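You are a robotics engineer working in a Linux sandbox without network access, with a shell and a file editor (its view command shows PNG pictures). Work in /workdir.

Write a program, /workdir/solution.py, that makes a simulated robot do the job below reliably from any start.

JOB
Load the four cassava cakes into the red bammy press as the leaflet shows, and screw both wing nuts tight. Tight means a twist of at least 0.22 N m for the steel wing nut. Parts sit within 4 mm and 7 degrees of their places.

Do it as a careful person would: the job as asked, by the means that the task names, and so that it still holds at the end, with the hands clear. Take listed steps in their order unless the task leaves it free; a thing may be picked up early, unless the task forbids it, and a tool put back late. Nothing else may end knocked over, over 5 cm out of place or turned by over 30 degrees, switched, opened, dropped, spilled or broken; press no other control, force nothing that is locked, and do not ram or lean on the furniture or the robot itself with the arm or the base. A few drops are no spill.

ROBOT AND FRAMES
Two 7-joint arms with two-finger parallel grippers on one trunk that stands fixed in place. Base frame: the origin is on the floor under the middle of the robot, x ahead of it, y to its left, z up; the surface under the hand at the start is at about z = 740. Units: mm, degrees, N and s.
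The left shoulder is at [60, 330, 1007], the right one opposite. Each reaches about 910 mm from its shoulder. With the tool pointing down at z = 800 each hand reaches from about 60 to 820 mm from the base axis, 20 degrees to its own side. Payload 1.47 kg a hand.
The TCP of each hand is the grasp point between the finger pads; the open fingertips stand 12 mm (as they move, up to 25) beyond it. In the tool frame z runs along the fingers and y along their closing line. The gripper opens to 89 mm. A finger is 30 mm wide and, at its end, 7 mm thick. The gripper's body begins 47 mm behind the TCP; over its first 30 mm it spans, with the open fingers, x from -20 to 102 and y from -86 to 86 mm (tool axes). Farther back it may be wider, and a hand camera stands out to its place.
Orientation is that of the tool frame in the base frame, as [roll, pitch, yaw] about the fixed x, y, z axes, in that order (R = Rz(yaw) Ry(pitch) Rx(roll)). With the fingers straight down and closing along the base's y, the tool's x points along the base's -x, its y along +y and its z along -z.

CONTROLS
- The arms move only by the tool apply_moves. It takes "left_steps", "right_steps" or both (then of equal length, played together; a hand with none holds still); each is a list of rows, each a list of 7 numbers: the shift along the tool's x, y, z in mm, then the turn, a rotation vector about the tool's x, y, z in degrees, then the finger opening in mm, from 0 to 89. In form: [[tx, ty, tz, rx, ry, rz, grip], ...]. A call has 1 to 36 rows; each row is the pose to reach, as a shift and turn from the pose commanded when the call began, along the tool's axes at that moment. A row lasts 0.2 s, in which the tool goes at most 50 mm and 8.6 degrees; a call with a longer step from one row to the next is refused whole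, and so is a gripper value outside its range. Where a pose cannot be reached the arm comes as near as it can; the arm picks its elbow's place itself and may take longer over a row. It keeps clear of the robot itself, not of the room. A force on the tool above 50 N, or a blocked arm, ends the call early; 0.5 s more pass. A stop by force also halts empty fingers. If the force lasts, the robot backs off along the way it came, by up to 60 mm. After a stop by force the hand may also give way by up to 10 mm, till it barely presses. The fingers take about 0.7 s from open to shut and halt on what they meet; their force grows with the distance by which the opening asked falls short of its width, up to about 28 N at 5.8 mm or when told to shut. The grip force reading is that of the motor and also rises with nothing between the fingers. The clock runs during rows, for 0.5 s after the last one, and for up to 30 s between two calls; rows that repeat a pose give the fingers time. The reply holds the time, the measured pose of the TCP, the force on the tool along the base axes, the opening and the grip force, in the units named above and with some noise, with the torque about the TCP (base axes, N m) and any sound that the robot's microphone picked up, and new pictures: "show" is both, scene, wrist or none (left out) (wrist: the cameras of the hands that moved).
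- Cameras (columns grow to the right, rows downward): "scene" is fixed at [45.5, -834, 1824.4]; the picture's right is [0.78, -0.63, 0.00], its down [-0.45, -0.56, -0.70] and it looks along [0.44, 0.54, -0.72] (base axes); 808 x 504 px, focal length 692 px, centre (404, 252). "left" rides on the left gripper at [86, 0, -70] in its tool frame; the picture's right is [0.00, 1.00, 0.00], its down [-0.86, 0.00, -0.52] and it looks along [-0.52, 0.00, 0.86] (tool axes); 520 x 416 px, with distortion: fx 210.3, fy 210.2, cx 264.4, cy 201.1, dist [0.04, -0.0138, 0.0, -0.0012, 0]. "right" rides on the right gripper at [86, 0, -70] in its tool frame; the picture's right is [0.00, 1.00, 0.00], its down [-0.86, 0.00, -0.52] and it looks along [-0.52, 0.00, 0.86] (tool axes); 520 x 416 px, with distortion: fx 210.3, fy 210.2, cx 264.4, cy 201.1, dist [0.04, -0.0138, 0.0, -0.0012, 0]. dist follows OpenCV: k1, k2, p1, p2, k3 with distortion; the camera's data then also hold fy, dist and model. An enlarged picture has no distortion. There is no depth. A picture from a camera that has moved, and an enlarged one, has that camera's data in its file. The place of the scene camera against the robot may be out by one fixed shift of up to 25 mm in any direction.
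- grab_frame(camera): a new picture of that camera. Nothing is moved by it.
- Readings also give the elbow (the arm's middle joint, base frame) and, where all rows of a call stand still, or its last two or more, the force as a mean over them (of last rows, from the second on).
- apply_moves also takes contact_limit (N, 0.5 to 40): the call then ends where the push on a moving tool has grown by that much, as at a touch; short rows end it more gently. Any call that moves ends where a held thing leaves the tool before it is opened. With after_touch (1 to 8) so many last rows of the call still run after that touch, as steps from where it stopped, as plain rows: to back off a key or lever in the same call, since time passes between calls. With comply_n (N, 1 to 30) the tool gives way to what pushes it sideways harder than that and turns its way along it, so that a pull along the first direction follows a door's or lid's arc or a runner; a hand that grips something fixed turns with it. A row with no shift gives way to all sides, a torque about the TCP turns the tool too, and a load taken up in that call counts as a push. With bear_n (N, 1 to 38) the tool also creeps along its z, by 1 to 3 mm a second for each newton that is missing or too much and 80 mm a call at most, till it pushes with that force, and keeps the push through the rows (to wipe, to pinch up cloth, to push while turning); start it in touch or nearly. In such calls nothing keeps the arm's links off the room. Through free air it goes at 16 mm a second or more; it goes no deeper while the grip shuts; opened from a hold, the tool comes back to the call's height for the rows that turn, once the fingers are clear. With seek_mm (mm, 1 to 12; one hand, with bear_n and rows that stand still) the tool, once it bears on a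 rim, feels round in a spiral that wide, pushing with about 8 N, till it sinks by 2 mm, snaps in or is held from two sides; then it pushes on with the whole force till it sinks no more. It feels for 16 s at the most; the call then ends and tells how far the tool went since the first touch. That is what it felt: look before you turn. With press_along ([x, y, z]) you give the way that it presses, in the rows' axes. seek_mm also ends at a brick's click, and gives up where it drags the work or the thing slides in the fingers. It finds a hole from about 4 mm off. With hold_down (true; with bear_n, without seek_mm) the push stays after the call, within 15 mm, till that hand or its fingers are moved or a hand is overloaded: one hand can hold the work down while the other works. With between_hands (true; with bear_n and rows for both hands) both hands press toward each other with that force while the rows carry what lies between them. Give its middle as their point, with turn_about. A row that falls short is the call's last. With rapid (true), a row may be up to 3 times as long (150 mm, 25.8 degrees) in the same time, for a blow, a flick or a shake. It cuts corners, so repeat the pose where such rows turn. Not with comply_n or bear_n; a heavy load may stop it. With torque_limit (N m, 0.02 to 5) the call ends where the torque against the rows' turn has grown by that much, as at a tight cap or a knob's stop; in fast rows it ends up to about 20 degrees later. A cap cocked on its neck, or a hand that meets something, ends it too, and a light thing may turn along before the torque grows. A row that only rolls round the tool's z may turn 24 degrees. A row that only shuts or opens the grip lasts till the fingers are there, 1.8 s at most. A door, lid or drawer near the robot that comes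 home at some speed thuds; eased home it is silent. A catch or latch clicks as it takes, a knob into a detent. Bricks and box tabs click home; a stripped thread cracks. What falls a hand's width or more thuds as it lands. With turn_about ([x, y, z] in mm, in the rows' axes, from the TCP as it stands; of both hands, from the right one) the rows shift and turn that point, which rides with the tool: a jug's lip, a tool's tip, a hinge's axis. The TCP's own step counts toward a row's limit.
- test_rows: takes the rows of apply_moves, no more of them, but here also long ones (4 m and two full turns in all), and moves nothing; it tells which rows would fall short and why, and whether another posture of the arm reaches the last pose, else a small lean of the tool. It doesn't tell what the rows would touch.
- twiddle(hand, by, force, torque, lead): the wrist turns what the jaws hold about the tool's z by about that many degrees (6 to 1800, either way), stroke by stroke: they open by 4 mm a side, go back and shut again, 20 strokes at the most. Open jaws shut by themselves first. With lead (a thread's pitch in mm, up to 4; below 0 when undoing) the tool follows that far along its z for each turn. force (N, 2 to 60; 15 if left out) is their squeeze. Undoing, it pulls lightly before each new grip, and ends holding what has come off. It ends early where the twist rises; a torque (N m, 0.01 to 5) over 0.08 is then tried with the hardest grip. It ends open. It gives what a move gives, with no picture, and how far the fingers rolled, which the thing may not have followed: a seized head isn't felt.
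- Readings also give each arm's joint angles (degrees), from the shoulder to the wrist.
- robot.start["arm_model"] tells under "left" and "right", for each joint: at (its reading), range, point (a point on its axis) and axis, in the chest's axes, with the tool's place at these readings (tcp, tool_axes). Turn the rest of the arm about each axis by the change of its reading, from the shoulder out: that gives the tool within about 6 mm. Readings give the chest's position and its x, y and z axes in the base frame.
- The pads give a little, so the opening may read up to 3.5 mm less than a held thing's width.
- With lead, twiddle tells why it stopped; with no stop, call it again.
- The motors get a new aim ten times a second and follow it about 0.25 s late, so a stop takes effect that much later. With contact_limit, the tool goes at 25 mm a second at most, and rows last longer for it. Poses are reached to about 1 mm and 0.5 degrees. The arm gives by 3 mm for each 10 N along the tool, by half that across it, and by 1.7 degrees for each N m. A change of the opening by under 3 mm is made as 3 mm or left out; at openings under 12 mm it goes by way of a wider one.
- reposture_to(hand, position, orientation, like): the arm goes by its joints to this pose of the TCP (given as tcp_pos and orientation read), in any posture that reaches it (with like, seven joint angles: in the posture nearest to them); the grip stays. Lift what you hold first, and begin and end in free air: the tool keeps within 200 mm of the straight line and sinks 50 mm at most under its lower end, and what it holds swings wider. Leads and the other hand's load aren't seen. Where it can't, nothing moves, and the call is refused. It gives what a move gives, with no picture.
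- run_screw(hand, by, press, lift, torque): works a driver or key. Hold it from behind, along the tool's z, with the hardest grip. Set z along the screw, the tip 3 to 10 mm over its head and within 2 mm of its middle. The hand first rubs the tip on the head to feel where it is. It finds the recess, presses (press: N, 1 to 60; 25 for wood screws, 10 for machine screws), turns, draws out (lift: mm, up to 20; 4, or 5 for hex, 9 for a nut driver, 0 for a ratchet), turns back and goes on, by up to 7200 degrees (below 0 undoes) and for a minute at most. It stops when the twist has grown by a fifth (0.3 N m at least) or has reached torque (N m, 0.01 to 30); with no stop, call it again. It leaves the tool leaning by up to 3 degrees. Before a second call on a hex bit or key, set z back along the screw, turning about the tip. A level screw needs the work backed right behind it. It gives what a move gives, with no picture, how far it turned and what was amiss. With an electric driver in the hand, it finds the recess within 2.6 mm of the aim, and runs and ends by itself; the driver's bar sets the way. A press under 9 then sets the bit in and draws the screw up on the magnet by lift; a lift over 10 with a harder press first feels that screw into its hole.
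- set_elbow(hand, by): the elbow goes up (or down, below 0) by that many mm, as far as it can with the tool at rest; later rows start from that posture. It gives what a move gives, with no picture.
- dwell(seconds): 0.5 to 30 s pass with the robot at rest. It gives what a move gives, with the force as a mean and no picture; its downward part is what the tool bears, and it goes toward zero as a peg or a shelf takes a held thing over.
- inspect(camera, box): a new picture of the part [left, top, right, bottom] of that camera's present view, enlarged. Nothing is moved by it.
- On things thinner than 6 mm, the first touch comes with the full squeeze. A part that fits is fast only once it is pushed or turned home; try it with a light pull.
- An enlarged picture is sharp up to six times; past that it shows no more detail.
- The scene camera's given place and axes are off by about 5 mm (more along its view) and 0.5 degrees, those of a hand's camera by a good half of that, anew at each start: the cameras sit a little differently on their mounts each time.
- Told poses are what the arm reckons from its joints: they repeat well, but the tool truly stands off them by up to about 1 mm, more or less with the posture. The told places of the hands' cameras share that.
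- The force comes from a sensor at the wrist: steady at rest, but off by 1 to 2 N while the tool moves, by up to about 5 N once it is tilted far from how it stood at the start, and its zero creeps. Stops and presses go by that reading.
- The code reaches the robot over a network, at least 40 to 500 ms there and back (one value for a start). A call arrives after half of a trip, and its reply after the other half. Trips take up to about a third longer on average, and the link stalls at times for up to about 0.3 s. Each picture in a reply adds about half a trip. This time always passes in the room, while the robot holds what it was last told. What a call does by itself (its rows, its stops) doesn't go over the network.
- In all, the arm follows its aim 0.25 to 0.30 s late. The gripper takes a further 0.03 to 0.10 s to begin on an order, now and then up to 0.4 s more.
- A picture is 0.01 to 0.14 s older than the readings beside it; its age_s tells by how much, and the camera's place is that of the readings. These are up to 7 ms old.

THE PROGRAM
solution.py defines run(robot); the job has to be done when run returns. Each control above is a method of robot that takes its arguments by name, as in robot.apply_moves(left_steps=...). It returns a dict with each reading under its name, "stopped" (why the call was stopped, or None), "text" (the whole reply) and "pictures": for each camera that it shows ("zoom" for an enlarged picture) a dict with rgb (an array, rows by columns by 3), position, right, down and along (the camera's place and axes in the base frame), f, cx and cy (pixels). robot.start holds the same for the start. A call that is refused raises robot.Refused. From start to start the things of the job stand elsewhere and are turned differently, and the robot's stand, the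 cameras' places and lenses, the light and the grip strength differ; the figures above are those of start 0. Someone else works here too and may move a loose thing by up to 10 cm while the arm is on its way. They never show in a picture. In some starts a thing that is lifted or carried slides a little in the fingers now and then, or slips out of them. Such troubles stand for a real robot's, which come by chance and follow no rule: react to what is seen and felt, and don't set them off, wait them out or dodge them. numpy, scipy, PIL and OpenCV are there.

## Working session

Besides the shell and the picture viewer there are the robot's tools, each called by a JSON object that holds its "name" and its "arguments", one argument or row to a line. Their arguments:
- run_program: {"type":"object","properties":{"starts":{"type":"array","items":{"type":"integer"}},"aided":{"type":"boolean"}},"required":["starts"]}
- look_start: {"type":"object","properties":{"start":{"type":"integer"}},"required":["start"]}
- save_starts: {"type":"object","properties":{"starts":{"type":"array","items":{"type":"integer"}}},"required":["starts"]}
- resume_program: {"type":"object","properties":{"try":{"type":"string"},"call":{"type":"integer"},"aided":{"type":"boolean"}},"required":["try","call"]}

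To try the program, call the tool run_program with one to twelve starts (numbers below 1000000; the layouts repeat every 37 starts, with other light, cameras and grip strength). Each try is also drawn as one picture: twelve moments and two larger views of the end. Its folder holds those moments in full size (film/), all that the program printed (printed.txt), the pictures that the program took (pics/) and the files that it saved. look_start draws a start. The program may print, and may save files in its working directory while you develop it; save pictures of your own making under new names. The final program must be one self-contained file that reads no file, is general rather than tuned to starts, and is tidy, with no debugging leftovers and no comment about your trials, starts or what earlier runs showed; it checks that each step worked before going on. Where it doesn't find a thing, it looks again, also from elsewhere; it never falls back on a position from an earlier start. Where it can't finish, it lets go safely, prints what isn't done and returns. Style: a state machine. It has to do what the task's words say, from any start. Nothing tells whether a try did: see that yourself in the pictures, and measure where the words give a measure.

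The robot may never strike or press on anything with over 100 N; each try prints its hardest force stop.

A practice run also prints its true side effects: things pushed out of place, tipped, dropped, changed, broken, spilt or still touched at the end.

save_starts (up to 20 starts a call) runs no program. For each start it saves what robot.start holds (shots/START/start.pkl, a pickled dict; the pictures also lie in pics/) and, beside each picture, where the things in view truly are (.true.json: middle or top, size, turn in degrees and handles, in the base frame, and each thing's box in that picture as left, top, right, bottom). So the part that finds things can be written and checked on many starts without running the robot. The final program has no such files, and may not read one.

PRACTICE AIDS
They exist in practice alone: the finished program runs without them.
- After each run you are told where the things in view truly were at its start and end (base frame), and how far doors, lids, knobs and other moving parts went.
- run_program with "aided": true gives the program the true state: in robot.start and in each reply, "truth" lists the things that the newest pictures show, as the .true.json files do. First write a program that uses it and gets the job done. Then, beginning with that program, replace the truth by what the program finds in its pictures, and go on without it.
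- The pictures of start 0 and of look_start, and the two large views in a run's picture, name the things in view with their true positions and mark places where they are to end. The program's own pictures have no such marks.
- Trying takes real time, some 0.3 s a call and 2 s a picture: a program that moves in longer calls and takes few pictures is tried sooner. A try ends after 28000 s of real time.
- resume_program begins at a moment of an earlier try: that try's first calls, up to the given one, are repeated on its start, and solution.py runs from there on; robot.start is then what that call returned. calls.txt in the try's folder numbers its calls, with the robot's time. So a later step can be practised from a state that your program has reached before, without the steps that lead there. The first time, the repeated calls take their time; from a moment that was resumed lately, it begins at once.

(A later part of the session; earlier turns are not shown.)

View /workdir/view/a.png

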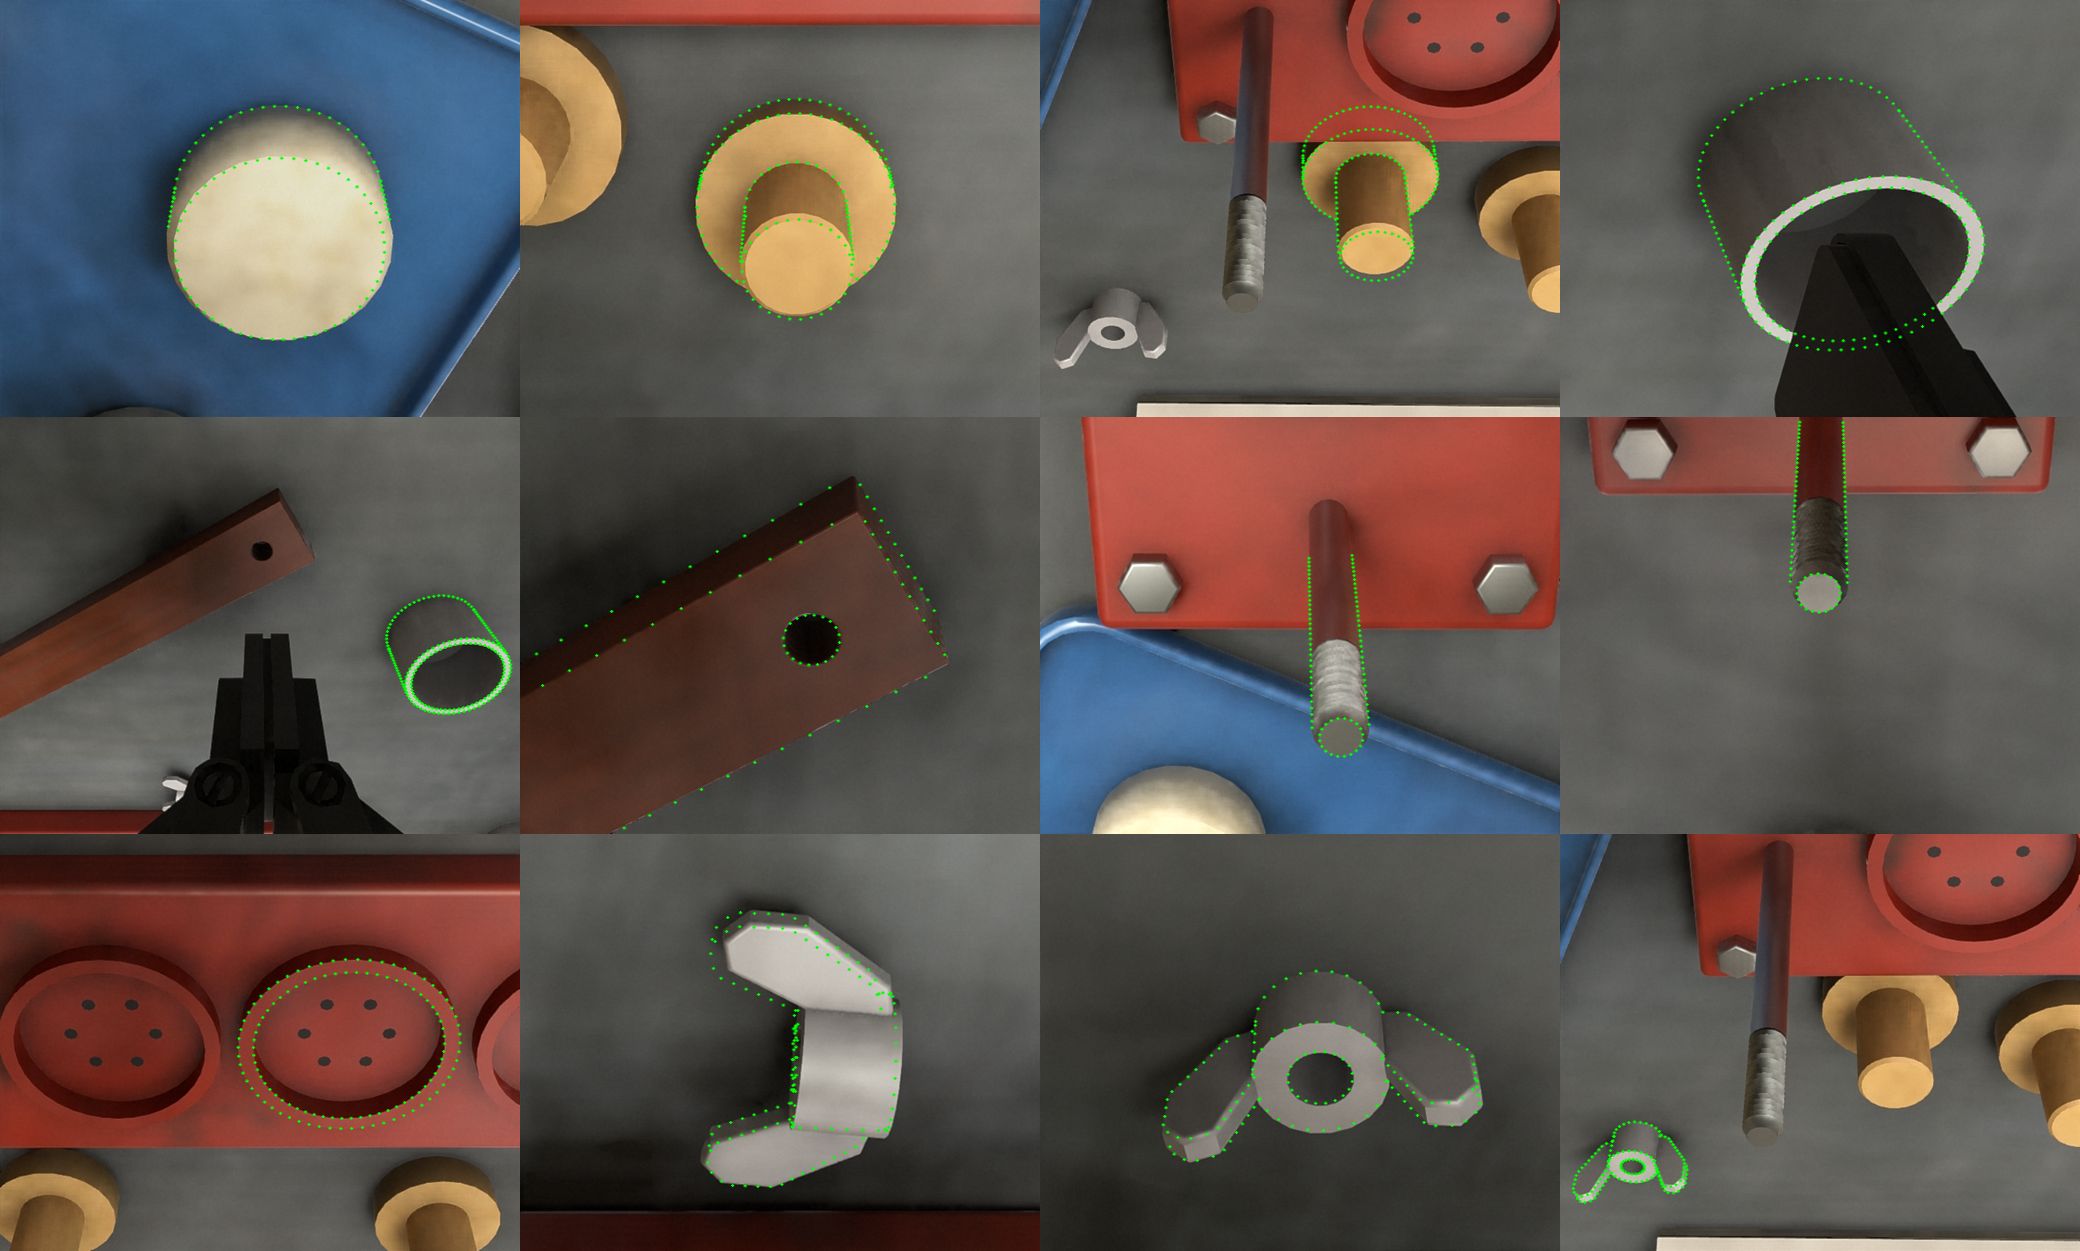

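```bash
cd /workdir && ls -la . dev src runs
```

```text
.:
total 48
drwxr-xr-x  9 agent agent 4096 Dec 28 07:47 .
drwxr-xr-x 22 root  root  4096 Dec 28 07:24 ..
drwxr-xr-x  3 agent agent 4096 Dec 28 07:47 dev
drwxr-xr-x  2 agent agent 4096 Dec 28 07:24 pics
drwxr-xr-x 21 agent agent 4096 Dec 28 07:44 runs
drwxr-xr-x 22 agent agent 4096 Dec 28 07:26 shots
-rw-r--r--  1 agent agent 1356 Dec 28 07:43 solution.py
drwxr-xr-x  2 agent agent 4096 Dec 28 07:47 src
drwxr-xr-x  3 agent agent 4096 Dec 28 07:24 start0
-rw-r--r--  1 agent agent 1290 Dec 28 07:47 tmp_a.py
drwxr-xr-x  2 agent agent 4096 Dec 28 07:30 view

dev:
total 44
drwxr-xr-x 3 agent agent 4096 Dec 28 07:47 .
drwxr-xr-x 9 agent agent 4096 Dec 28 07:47 ..
drwxr-xr-x 2 agent agent 4096 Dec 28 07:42 __pycache__
-rw-r--r-- 1 agent agent 2666 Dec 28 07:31 base.py
-rw-r--r-- 1 agent agent  232 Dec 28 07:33 fix11.npy
-rw-r--r-- 1 agent agent  176 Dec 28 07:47 fix11b.npy
-rw-r--r-- 1 agent agent 1341 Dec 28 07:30 kin.py
-rw-r--r-- 1 agent agent  775 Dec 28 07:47 lib.py
-rw-r--r-- 1 agent agent  591 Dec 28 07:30 mont.py
-rw-r--r-- 1 agent agent 1356 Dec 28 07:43 survey_collect.py
-rw-r--r-- 1 agent agent 3390 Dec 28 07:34 vis.py

runs:
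total 84
drwxr-xr-x 21 agent agent 4096 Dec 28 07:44 .
drwxr-xr-x  9 agent agent 4096 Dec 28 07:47 ..
drwxr-xr-x  4 agent agent 4096 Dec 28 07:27 002_start0
drwxr-xr-x  4 agent agent 4096 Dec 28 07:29 003_start11
drwxr-xr-x  4 agent agent 4096 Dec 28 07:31 004_start11
drwxr-xr-x  4 agent agent 4096 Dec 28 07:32 005_start11
drwxr-xr-x  4 agent agent 4096 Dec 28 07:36 006_start11
drwxr-xr-x  4 agent agent 4096 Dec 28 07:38 007_start11
drwxr-xr-x  4 agent agent 4096 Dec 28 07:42 008_start0
drwxr-xr-x  4 agent agent 4096 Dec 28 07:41 008_start3
drwxr-xr-x  4 agent agent 4096 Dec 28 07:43 009_start2
drwxr-xr-x  4 agent agent 4096 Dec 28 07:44 010_start12
drwxr-xr-x  4 agent agent 4096 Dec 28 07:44 010_start13
drwxr-xr-x  4 agent agent 4096 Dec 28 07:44 010_start14
drwxr-xr-x  4 agent agent 4096 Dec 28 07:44 010_start15
drwxr-xr-x  4 agent agent 4096 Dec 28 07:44 010_start16
drwxr-xr-x  4 agent agent 4096 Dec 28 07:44 010_start17
drwxr-xr-x  4 agent agent 4096 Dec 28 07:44 010_start2
drwxr-xr-x  4 agent agent 4096 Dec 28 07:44 010_start47
drwxr-xr-x  4 agent agent 4096 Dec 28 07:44 010_start6
drwxr-xr-x  4 agent agent 4096 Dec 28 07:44 010_start8

src:
total 32
drwxr-xr-x 2 agent agent 4096 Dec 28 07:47 .
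drwxr-xr-x 9 agent agent 4096 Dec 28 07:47 ..
-rw-r--r-- 1 agent agent 2765 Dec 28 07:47 a_head.py
-rw-r--r-- 1 agent agent 5766 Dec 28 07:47 b_shapes.py
-rw-r--r-- 1 agent agent 8412 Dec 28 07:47 c_view.py
```

```bash
cd /workdir && cat src/a_head.py src/b_shapes.py src/c_view.py
```

```text
"""Loads four cassava cakes into the bammy press and screws both wing nuts tight.

The order is the leaflet's: rings, cakes, plungers, bar, wing nuts. Every part is found
with the hand cameras by fitting its outline, measured again in the fingers, lowered under
a force limit and checked before the next one is fetched. Units are mm, degrees and N.
"""
from collections import namedtuple

import cv2
import numpy as np
from scipy.optimize import least_squares, linear_sum_assignment
from scipy.spatial.transform import Rotation

UP = np.array([0.0, 0.0, 1.0])
TABLE = 740.0

# The press: heights in the base frame, places along its long axis.
PLATE_TOP, RIM_TOP, STUD_TOP = 760.0, 767.0, 849.5
PLATE_HALF = (178.0, 48.0)
SEATS = (-99.0, -33.0, 33.0, 99.0)
STUDS = (-153.0, 153.0)
DRAIN_RADIUS = 12.0
THREAD_PITCH = 1.25

# The leaflet stands on its lower edge and leans back.
LEAFLET_WIDTH, LEAFLET_DEPTH, LEAFLET_HEIGHT, LEAFLET_LEAN = 420.0, 195.0, 265.0, 20.0
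TRAY_HALF, TRAY_FLOOR, TRAY_TOP = 90.0, 744.0, 752.0


# ---------------------------------------------------------------- geometry

def unit(v):
    v = np.asarray(v, float)
    return v / (np.linalg.norm(v, axis=-1, keepdims=True) + 1e-12)


def wrap(angle):
    return (angle + 180.0) % 360.0 - 180.0


def turn(vector):
    """Rotation matrix of a rotation vector in degrees."""
    return Rotation.from_rotvec(vector, degrees=True).as_matrix()


def turn_vector(matrix):
    return Rotation.from_matrix(matrix).as_rotvec(degrees=True)


def about_z(angle):
    return turn(np.multiply.outer(angle, UP))


def heading(v):
    return np.degrees(np.arctan2(v[..., 1], v[..., 0]))


def toward(angle):
    a = np.radians(angle)
    return np.stack([np.cos(a), np.sin(a), np.zeros_like(a)], -1)


def angle_between(a, b):
    return np.degrees(np.arccos(np.clip(unit(a) @ unit(b), -1, 1)))


def flat_distance(a, b):
    return float(np.hypot(a[0] - b[0], a[1] - b[1]))


class Pose:
    """A frame: its origin p and its axes, the columns of R."""

    def __init__(self, p, R=None):
        self.p = np.array(p, float)
        self.R = np.eye(3) if R is None else np.array(R, float)

    def __call__(self, points):
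        return np.asarray(points, float) @ self.R.T + self.p

    def __matmul__(self, other):
        return Pose(self(other.p), self.R @ other.R)

    def local(self, points):
        return (np.asarray(points, float) - self.p) @ self.R

    def inverse(self):
        return Pose(-self.p @ self.R, self.R.T)

    def shifted(self, by):
        return Pose(self.p + by, self.R)

    def raised(self, by):
        return self.shifted(by * UP)

    @property
    def axis(self):
        return self.R[:, 2]

    @property
    def lean(self):
        return angle_between(self.axis, UP)


# ---------------------------------------------------------------- shapes of the parts

def prism(corners, low, high, axes=(0, 1, 2)):
    """A convex polygon (counterclockwise) drawn out from low to high, as (planes, corners)."""
    corners = np.array(corners, float)
    along = unit(np.roll(corners, -1, 0) - corners)
    out = np.c_[along[:, 1], -along[:, 0]]
    normals = np.vstack([np.c_[out, np.zeros(len(out))], UP, -UP])
    offsets = np.r_[(out * corners).sum(1), high, -low]
    points = np.vstack([np.c_[corners, np.full(len(corners), h)] for h in (low, high)])
    order = np.argsort(axes)
    return (normals[:, order], offsets), points[:, order]


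def block(x, y, z):
    return prism([(x[0], y[0]), (x[1], y[0]), (x[1], y[1]), (x[0], y[1])], *z)


def drum(radius, low, high, x=0.0):
    return prism(toward(np.arange(0.0, 360.0, 15.0))[:, :2] * radius + (x, 0), low, high)


def circle(radius, height, x=0.0):
    angles = np.linspace(0, 360, int(np.clip(radius * 3, 20, 60)), endpoint=False)
    return toward(angles) * radius + (x, 0, height), toward(angles + 90)


def segment(a, b, spacing=1.5):
    a, b = np.array(a, float), np.array(b, float)
    count = max(1, int(np.linalg.norm(b - a) / spacing))
    share = (np.arange(count)[:, None] + 0.5) / count
    return a + (b - a) * share, np.tile(unit(b - a), (count, 1))


def hidden(points, eye, solids):
    """Which points lie behind or inside one of the solids, seen from the eye."""
    result = np.zeros(len(points), bool)
    for (normals, offsets), _ in solids:
        room = offsets - 0.3 - points @ normals.T
        rate = (eye - points) @ normals.T
        reach = room / np.where(np.abs(rate) < 1e-9, 1e-9, rate)
        enter = np.where(rate < 0, reach, 0).max(1)
        leave = np.where(rate >= 0, reach, 1).min(1)
        result |= np.maximum(enter, 0) < np.minimum(leave, 1)
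    return result


class Shape:
    """Edges that a camera sees of a thing; z is its axis and its foot is at z = 0."""

    def __init__(self, solids, edges, walls=()):
        self.solids, self.walls = solids, walls
        self.points = np.vstack([e[0] for e in edges])
        self.tangents = np.vstack([e[1] for e in edges])
        self.corners = np.vstack([s[1] for s in solids])
        self.middle = (self.corners.min(0) + self.corners.max(0)) / 2
        self.size = np.linalg.norm(self.corners - self.middle, axis=1).max()

    def outline(self, pose, eye, screens=()):
        """Visible edge points and their tangents in the thing's own frame."""
        here = pose.local(eye)
        edges = [(self.points, self.tangents)]
        for radius, low, high in self.walls:
            span = np.degrees(np.arccos(min(1.0, radius / (np.hypot(*here[:2]) + 1e-6))))
            for side in (-span, span):
                foot = toward(heading(here) + side) * radius
                edges.append(segment(foot + low * UP, foot + high * UP, 2.0))
        points, tangents = (np.vstack(column) for column in zip(*edges))
        seen = ~hidden(points, here, self.solids)
        for solids, place in screens:
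            seen &= ~hidden(place.local(pose(points)), place.local(eye), solids)
        return points[seen], tangents[seen]

    def resting(self, R, at, floor=TABLE):
        """The pose with these axes whose middle is over `at` and which touches the floor."""
        middle = R @ self.middle
        return Pose([at[0] - middle[0], at[1] - middle[1], floor - (self.corners @ R[2]).min()], R)


def nut_shape():
    wing = np.array([(8.0, 1.5), (12.0, 2.7), (19.7, 13.5), (19.7, 20.3), (16.9, 23.0),
                     (12.9, 22.3), (8.0, 11.5)])
    solids = [drum(8.8, 0, 12)]
    edges = [circle(r, h) for r in (8.8, 4.2) for h in (0, 12)]
    for side in (1, -1):
        corners = (wing * (side, 1))[::side]
        solids.append(prism(corners, -2, 2, axes=(0, 2, 1)))
        edges += [segment((a[0], y, a[1]), (b[0], y, b[1]))
                  for a, b in zip(corners, corners[1:]) for y in (-1.8, 1.8)]
    return Shape(solids, edges, [(8.8, 0, 12)])


def bar_shape():
    edges = [segment((-170, y, z), (170, y, z), 6.0) for y in (-17, 17) for z in (0, 18)]
    edges += [segment((x, -16, z), (x, 16, z), 2.5) for x in (-172, 172) for z in (0, 18)]
    edges += [circle(5.0, 18, x) for x in STUDS]
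    return Shape([block((-172, 172), (-17, 17), (0, 18))], edges)


SHAPES = {
    "ring": Shape([drum(25.5, 0, 36)], [circle(r, h) for r in (25.4, 22.4) for h in (0, 36)],
                  [(25.4, 0, 36)]),
    "cake": Shape([drum(21.0, 2, 20), drum(19.3, 0, 22)],
                  [circle(19.2, 22), circle(19.2, 0), circle(20.9, 2)], [(20.9, 2, 20)]),
    "plunger": Shape([drum(21.5, 0, 10), drum(11.0, 10, 40)],
                     [circle(21.4, 10), circle(21.4, 0), circle(11.0, 10), circle(10.6, 40)],
                     [(21.4, 0, 10), (11.0, 10, 39)]),
    "bar": bar_shape(),
    "nut": nut_shape(),
    "seat": Shape([drum(30.5, -7, 0)], [circle(26.25, 0), circle(30.45, 0)]),
    "stud": Shape([drum(4.0, -89, -1), drum(3.0, -1, 0)], [circle(3.0, 0)], [(4.0, -70, -2)]),
}


def fingertip(opening):
    """How far the fingertips stand beyond the TCP; the linkage lengthens as it shuts."""
    return float(np.sqrt(55.0 ** 2 - (opening / 2 - 9.0) ** 2) - 29.7)


def gripper_solids(opening):
    """The parts of the gripper that its own camera sees, in the tool frame."""
    tip, half = fingertip(opening), opening / 2
    solids = [block((-26, 26), (-54, 54), (-150, -45))]
    for side in (1, -1):
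        for width, out, low, high in ((17, 8, 43, -1), (10, 14, 43, 6), (16, 55, 90, 38)):
            y = sorted((side * (half + 1), side * (half + out)))
            solids.append(block((-width, width), y, (tip - low, tip - high)))
    return solids


# ---------------------------------------------------------------- pictures

Fit = namedtuple("Fit", "pose quality count")

# How far a fit may move a thing: along x, y, z (mm) and about them (degrees).
ON_THE_FLAT = (20, 20, 0.01, 0.01, 0.01, 20)
FREELY = (20, 20, 20, 20, 20, 20)


class View:
    """An enlarged hand camera picture: a pinhole camera with its image."""

    def __init__(self, picture, correction=np.zeros(6), screens=()):
        self.picture, self.rgb, self.screens = picture, picture["rgb"], list(screens)
        left, _, right = np.linalg.svd(np.array([picture[k] for k in ("right", "down", "along")]).T)
        self.told = Pose(picture["position"], left @ right)
        self.focal = float(picture["f"])
        self.centre = np.array([picture["cx"], picture["cy"]]) - 0.5
        self.limits = np.array(self.rgb.shape[1::-1])
        self.correct(correction)
        self._fields = {}

    def correct(self, correction):
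        self.camera = self.told @ Pose(correction[:3], turn(correction[3:]))
        self.eye = self.camera.p
        return self

    def project(self, points):
        q = self.camera.local(points)
        return q[..., :2] / np.maximum(q[..., 2:], 1.0) * self.focal + self.centre

    def lift(self, pixels, z):
        """Where the rays through these pixels meet the level z."""
        x = (np.asarray(pixels, float) - self.centre) / self.focal
        rays = np.concatenate([x, np.ones(x.shape[:-1] + (1,))], -1) @ self.camera.R.T
        return self.eye + rays * ((z - self.eye[2]) / np.minimum(rays[..., 2:], -1e-3))

    def contains(self, pixels, margin=2):
        return ((pixels >= margin) & (pixels < self.limits - 1 - margin)).all(-1)

    def scale(self, point):
        """Pixels per mm at this point."""
        return self.focal / max(self.camera.local(point)[2], 30.0)

    def sample(self, image, pixels):
        pixels = np.clip(pixels, -9999, 9999).astype(np.float32)
        return cv2.remap(image, pixels[..., 0], pixels[..., 1], cv2.INTER_LINEAR)

    def cover(self, solids, pose, grow=0.0):
        """Mask of the pixels that these solids cover."""
        mask = np.zeros(self.rgb.shape[:2], np.uint8)
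        for _, corners in solids:
            points = pose(corners)
            points = points[self.camera.local(points)[:, 2] > 10]
            if len(points) > 2:
                hull = cv2.convexHull(np.clip(self.project(points), -9999, 9999).round().astype(np.int32))
                cv2.fillConvexPoly(mask, hull, 1)
                cv2.polylines(mask, [hull], True, 1, min(200, 1 + int(2 * grow * self.scale(points.mean(0)))))
        return mask > 0

    def field(self, name):
        """Smoothed brightness, hue and edge images, made when first asked for."""
        if not self._fields:
            soft = cv2.GaussianBlur(self.rgb.astype(np.float32), (0, 0), 1.0)
            tone = np.sqrt(soft + 8) * 20
            gx, gy = (cv2.Sobel(tone, cv2.CV_32F, *d, ksize=3, scale=1 / 8) for d in ((1, 0), (0, 1)))
            power = (gx * gx + gy * gy).sum(2)
            floor = max(1.5, 2.2 * float(np.sqrt(np.percentile(power, 40))))
            double = np.dstack([(gx * gx - gy * gy).sum(2), 2 * (gx * gy).sum(2)])
            self._fields = {"tone": tone, "floor": floor, "hsv": cv2.cvtColor(soft / 255, cv2.COLOR_RGB2HSV),
                            "soft": soft, "grain": double / (power + (1.5 * floor) ** 2)[..., None]}
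        return self._fields[name]

    def trace(self, points, tangents):
        """Pixels and image normals of edge points."""
        pixels = self.project(points)
        along = unit(self.project(points + 0.05 * tangents) - pixels)
        return pixels, np.c_[along[:, 1], -along[:, 0]]

    def find_edges(self, pixels, normals, reach):
        """Offset to the best edge along each normal, and whether there is one."""
        steps = np.arange(-reach - 1, reach + 1.01, 0.5)
        lines = pixels[:, None] + steps[None, :, None] * normals[:, None]
        tone = self.sample(self.field("tone"), lines)
        slope = np.linalg.norm(tone[:, 2:] - tone[:, :-2], axis=2)
        before, here, after = slope[:, :-2], slope[:, 1:-1], slope[:, 2:]
        steps, floor = steps[2:-2], self.field("floor")
        peaks = (here >= before) & (here >= after) & (here > floor)
        merit = peaks * np.minimum(here, 6 * floor) * np.exp(-(steps / reach) ** 2)
        rows, best = np.arange(len(pixels)), merit.argmax(1)
        a, b, c = before[rows, best], here[rows, best], after[rows, best]
        offsets = steps[best] + np.clip(0.25 * (a - c) / (a - 2 * b + c - 1e-6), -0.25, 0.25)
        found = pixels + offsets[:, None] * normals
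        grain = self.sample(self.field("grain"), found[None])[0]
        aligned = (unit(grain) * doubled(normals)).sum(1) > 0.6
        return offsets, (merit[rows, best] > 0) & aligned

    def visible(self, shape, pose, screens=()):
        points, tangents = shape.outline(pose, self.eye, self.screens + list(screens))
        inside = self.contains(self.project(pose(points)), 4)
        return points[inside], tangents[inside]

    def search(self, shape, poses, radius, screens=(), keep=3):
        """Slides each pose over a level disc and gives the best matches of the outline."""
        middle = poses[0](shape.middle)
        step = max(1.0, 1.2 / self.scale(middle), radius / 25)
        grain = cv2.GaussianBlur(self.field("grain"), (0, 0), 0.45 * step * self.scale(middle))
        line = np.arange(-radius, radius + 0.01, step)
        shifts = np.array([(x, y, 0) for x in line for y in line if np.hypot(x, y) <= radius])
        matches = []
        for pose in poses:
            points, tangents = self.visible(shape, pose, screens)
            if len(points) < 12:
                continue
            thin = slice(None, None, 1 + len(points) // 130)
            points, tangents = pose(points[thin]), tangents[thin] @ pose.R.T
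            want = doubled(self.trace(points, tangents)[1])
            scores = (self.sample(grain, self.project(points + shifts[:, None])) * want).sum(2).mean(1)
            matches.append((scores.max(), pose.shifted(shifts[scores.argmax()])))
        return [pose for _, pose in sorted(matches, key=lambda m: -m[0])[:keep]]

    def fit(self, shape, start, freedom=ON_THE_FLAT, screens=(), frame=np.eye(3), reaches=(1.6, 1.0, 0.7)):
        """Draws the outline onto the picture's edges; freedom counts along the frame's axes."""
        middle, freedom = start(shape.middle), np.array(freedom, float)
        scale = self.scale(middle)

        def moved(x):
            R = turn(frame @ (x[3:] * freedom[3:]))
            return Pose(middle + frame @ (x[:3] * freedom[:3]) + R @ (start.p - middle), R @ start.R)

        x = np.zeros(6)
        for reach in (*reaches, None):
            pose = moved(x)
            points, tangents = self.visible(shape, pose, screens)
            if len(points) < 12:
                return Fit(pose, 0.0, 0)
            pixels, normals = self.trace(pose(points), tangents @ pose.R.T)
            offsets, good = self.find_edges(pixels, normals, max(2.0, round((reach or 0.7) * scale)))
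            if reach is None or good.sum() < 8:
                return Fit(pose, float(np.mean(good & (np.abs(offsets) < max(0.9, 0.4 * scale)))), len(points))
            edges = pixels + offsets[:, None] * normals
            noise = max(0.5, 0.2 * scale)
            for _ in range(4):
                def misses(y):
                    return ((self.project(moved(y)(points[good])) - edges[good]) * normals[good]).sum(1) / noise
                miss = misses(x)
                slopes = np.array([(misses(x + 1e-3 * e) - miss) / 1e-3 for e in np.eye(6)]).T
                weights = 0.25 / (1 + miss ** 2)
                x = x - np.linalg.solve(slopes.T @ (slopes * weights[:, None]) + np.eye(6),
                                        slopes.T @ (miss * weights) + x)

    def locate(self, shape, poses, radius, freedom=ON_THE_FLAT, screens=(), keep=3):
        fits = [self.fit(shape, pose, freedom, screens) for pose in self.search(shape, poses, radius, screens, keep)]
        return max(fits, key=lambda f: f.quality, default=Fit(poses[0], 0.0, 0))


def doubled(normals):
    """Directions as double angles, so that an edge matches whichever side is the brighter."""
    return np.c_[normals[:, 0] ** 2 - normals[:, 1] ** 2, 2 * normals[:, 0] * normals[:, 1]]
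```

```bash
cd /workdir && cat dev/base.py dev/kin.py dev/lib.py dev/mont.py dev/survey_collect.py
```

```text
import numpy as np, pickle, time
from scipy.spatial.transform import Rotation as Rot
def pose(r, hand):
    return np.array(r[hand+'_tcp_pos'],float), Rot.from_euler('xyz', r[hand+'_orientation'], degrees=True).as_matrix()
def tool_R(yaw=0., tilt=0.):
    # yaw: heading of the tool's -x; tilt>0: fingers lean toward the heading
    return Rot.from_euler('z',yaw,degrees=True).as_matrix()@Rot.from_euler('y',-tilt,degrees=True).as_matrix()@np.diag([-1.,1,-1])
def ext(w): return 12+np.sqrt(55**2-(w/2-9.035)**2)-42.04
class D:
    def __init__(s, robot):
        s.robot=robot; s.r=dict(robot.start); s.grip={h:min(89,round(s.r.get(h+'_opening',89))) for h in ('left','right')}; s.n=0
    def upd(s,r):
        s.r.update(r); s.last=r; return r
    def pose(s,h): return pose(s.r,h)
    def rows(s,h,p,R,step=45,rstep=8,grip=None,hold=0):
        p0,R0=s.pose(h)
        if R is None: R=R0
        d=R0.T@(np.array(p,float)-p0); rv=Rot.from_matrix(R0.T@R).as_rotvec(degrees=True)
        n=max(1,int(np.ceil(max(np.linalg.norm(d)/step,np.linalg.norm(rv)/rstep))))
        if grip is not None: s.grip[h]=grip
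        rows=[list(map(float,np.r_[d*k/n,rv*k/n,s.grip[h]])) for k in range(1,n+1)]
        return rows+[rows[-1]]*hold
    def move(s,h,p,R=None,step=45,rstep=8,grip=None,hold=0,**kw):
        rows=s.rows(h,p,R,step,rstep,grip,hold)
        while len(rows)>36:
            s.upd(s.robot.apply_moves(**{h+'_steps':rows[:36]},**kw))
            if s.last['stopped']: return s.last
            rows=s.rows(h,p,R,step,rstep,grip,hold)
        return s.upd(s.robot.apply_moves(**{h+'_steps':rows},**kw))
    def setgrip(s,h,g,n=1):
        s.grip[h]=g
        return s.upd(s.robot.apply_moves(**{h+'_steps':[[0,0,0,0,0,0,g]]*n}))
    def say(s,h,tag=''):
        r=s.r
        print(tag,'t',r['clock'],r[h+'_tcp_pos'],r[h+'_orientation'],'F',r[h+'_force'],'T',r[h+'_torque'],'op',r[h+'_opening'],'gf',r[h+'_gripper_force'],'q',r[h+'_joint angles'],'stop',s.last.get('stopped'))
    def shot(s,cam,box=None):
        r=s.robot.grab_frame(camera=cam) if box is None else s.robot.inspect(camera=cam,box=[int(v) for v in box])
        pic=r['pictures'][cam if box is None else 'zoom']
        return pic
    def campose(s,h):
        p,R=s.pose(h)
        return p+R@[86,0,-70], R@np.array([[0,1,0],[-.8562,0,-.5166],[-.5166,0,.8562]]).T
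    def zoom_at(s,h,P,half):
        c,Rc=s.campose(h); q=Rc.T@(np.array(P)-c); x=q[:2]/q[2]; r2=x@x
        u=x*(1+.04*r2-.0138*r2*r2)*210.3+[264.4,201.1]
        u=np.clip(u,[half*1.25,half],[520-half*1.25,416-half])
        return s.shot(h,[max(0,u[0]-half*1.25),max(0,u[1]-half),min(520,u[0]+half*1.25),min(416,u[1]+half)])
import numpy as np
from scipy.spatial.transform import Rotation as Rot
def rot(axis,deg):
    a=np.radians(deg); x,y,z=axis
    K=np.array([[0,-z,y],[z,0,-x],[-y,x,0]])
    return np.eye(3)+np.sin(a)*K+(1-np.cos(a))*K@K
class Arm:
    def __init__(s,start,h):
        m=start['arm_model'][h]
        C=np.array(start['chest axes'],float).T; c=np.array(start['chest position'],float)
        s.at=np.array(m['at']); s.lo,s.hi=np.array(m['range']).T
        s.pt=np.array(m['point'])@C.T+c; s.ax=np.array(m['axis'])@C.T; s.ax/=np.linalg.norm(s.ax,axis=1)[:,None]
        s.p=C@m['tcp']+c; s.R=C@np.array(m['tool_axes']).T
    def fk(s,q):
        R=np.eye(3); t=np.zeros(3); P=[];A=[]
        for i in range(7):
            P.append(R@s.pt[i]+t); A.append(R@s.ax[i])
            Ri=rot(s.ax[i],q[i]-s.at[i]); t=t+R@(s.pt[i]-Ri@s.pt[i]); R=R@Ri
        return R@s.p+t,R@s.R,np.array(P),np.array(A)
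    def ik(s,p,R,q,it=60):
        q=np.array(q,float)
        for _ in range(it):
            p0,R0,P,A=s.fk(q)
            e=np.r_[p-p0,200*Rot.from_matrix(R@R0.T).as_rotvec()]
            if np.linalg.norm(e)<.05: break
            J=np.vstack([np.cross(A,p0-P).T,200*A.T])
            dq=np.degrees(J.T@np.linalg.solve(J@J.T+25*np.eye(6),e))
            q=np.clip(q+dq*min(1,15/np.abs(dq).max()),s.lo,s.hi)
        return q,np.linalg.norm(e)
import glob,json,pickle,sys,time
import numpy as np
from PIL import Image
np.set_printoptions(precision=2,suppress=True,linewidth=200)
for _f in sorted(glob.glob('/workdir/src/*.py')): exec(compile(open(_f).read(),_f,'exec'))
sys.path.insert(0,'/workdir/dev')
from mont import mont
def load(path):
    path=path[:-4] if path.endswith('.png') else path
    d=json.load(open(path+'.json')); d['rgb']=np.array(Image.open(path+'.png').convert('RGB')); return d
def overlay(v,shape,pose,im=None,col=(0,255,0),k=1,screens=()):
    im=cv2.resize(v.rgb,None,fx=k,fy=k,interpolation=cv2.INTER_CUBIC) if im is None else im
    P,_=v.visible(shape,pose,screens)
    for u in (v.project(pose(P))+.5)*k-.5: cv2.circle(im,(int(u[0]*16),int(u[1]*16)),14,col,-1,cv2.LINE_AA,4)
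    return im
import sys
from PIL import Image
import numpy as np
def mont(files,out,cols=3,w=None):
    ims=[Image.open(f).convert('RGB') if isinstance(f,str) else Image.fromarray(f) for f in files]
    if w: ims=[i.resize((w,int(i.height*w/i.width)),Image.LANCZOS) for i in ims]
    W=max(i.width for i in ims);H=max(i.height for i in ims)
    rows=(len(ims)+cols-1)//cols
    M=Image.new('RGB',(W*min(cols,len(ims)),H*rows))
    for k,i in enumerate(ims): M.paste(i,((k%cols)*W,(k//cols)*H))
    M.save(out)
if __name__=='__main__':
    mont(sys.argv[4:],sys.argv[1],int(sys.argv[2]),int(sys.argv[3]))
import sys,os,time
sys.path.insert(0,'/workdir/dev')
from base import *
def run(robot):
    d=D(robot); t0=time.time()
    SH={'left':np.array([60,330]),'right':np.array([60,-330])}
    def go(h,p,psi,tilt=0):
        sg=1 if h=='left' else -1
        p0,R0=d.pose(h); b0=np.degrees(np.arctan2(*(p0[:2]-SH[h])[::-1])); y0=np.degrees(np.arctan2(-R0[0,1],R0[1,1]))
        nat=b0+sg*(d.r[h+'_joint angles'][6]+180); y0+=360*round((nat-y0)/360)
        y1=np.degrees(np.arctan2(*(np.array(p[:2])-SH[h])[::-1]))+sg*psi
        n=int(abs(y1-y0)//150)+1
        for k in range(1,n+1): d.move(h,p0+(np.array(p)-p0)*k/n,tool_R(y0+(y1-y0)*k/n,tilt*k/n),hold=1 if k==n else 0)
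    seen={}
    def tiles(h):
        for box in ([10,15,270,223],[250,15,510,223]):
            r=robot.inspect(camera=h,box=box)
            for t in r.get('truth',[]): seen[t['name']+str(t['centre'])]=t
    go('right',[300,-560,1080],60)
    go('left',[470,180,1090],20); tiles('left')
    go('left',[640,170,1070],20); tiles('left')
    go('left',[300,560,1080],60)
    go('right',[480,-130,1090],20); tiles('right')
    go('right',[650,-210,1070],20); tiles('right')
    go('right',[540,-400,1090],12); tiles('right')
    r=robot.grab_frame(camera='scene')
    for t in r.get('truth',[]): seen[t['name']+str(t['centre'])]=t
    pickle.dump(list(seen.values()),open('truth.pkl','wb'))
```

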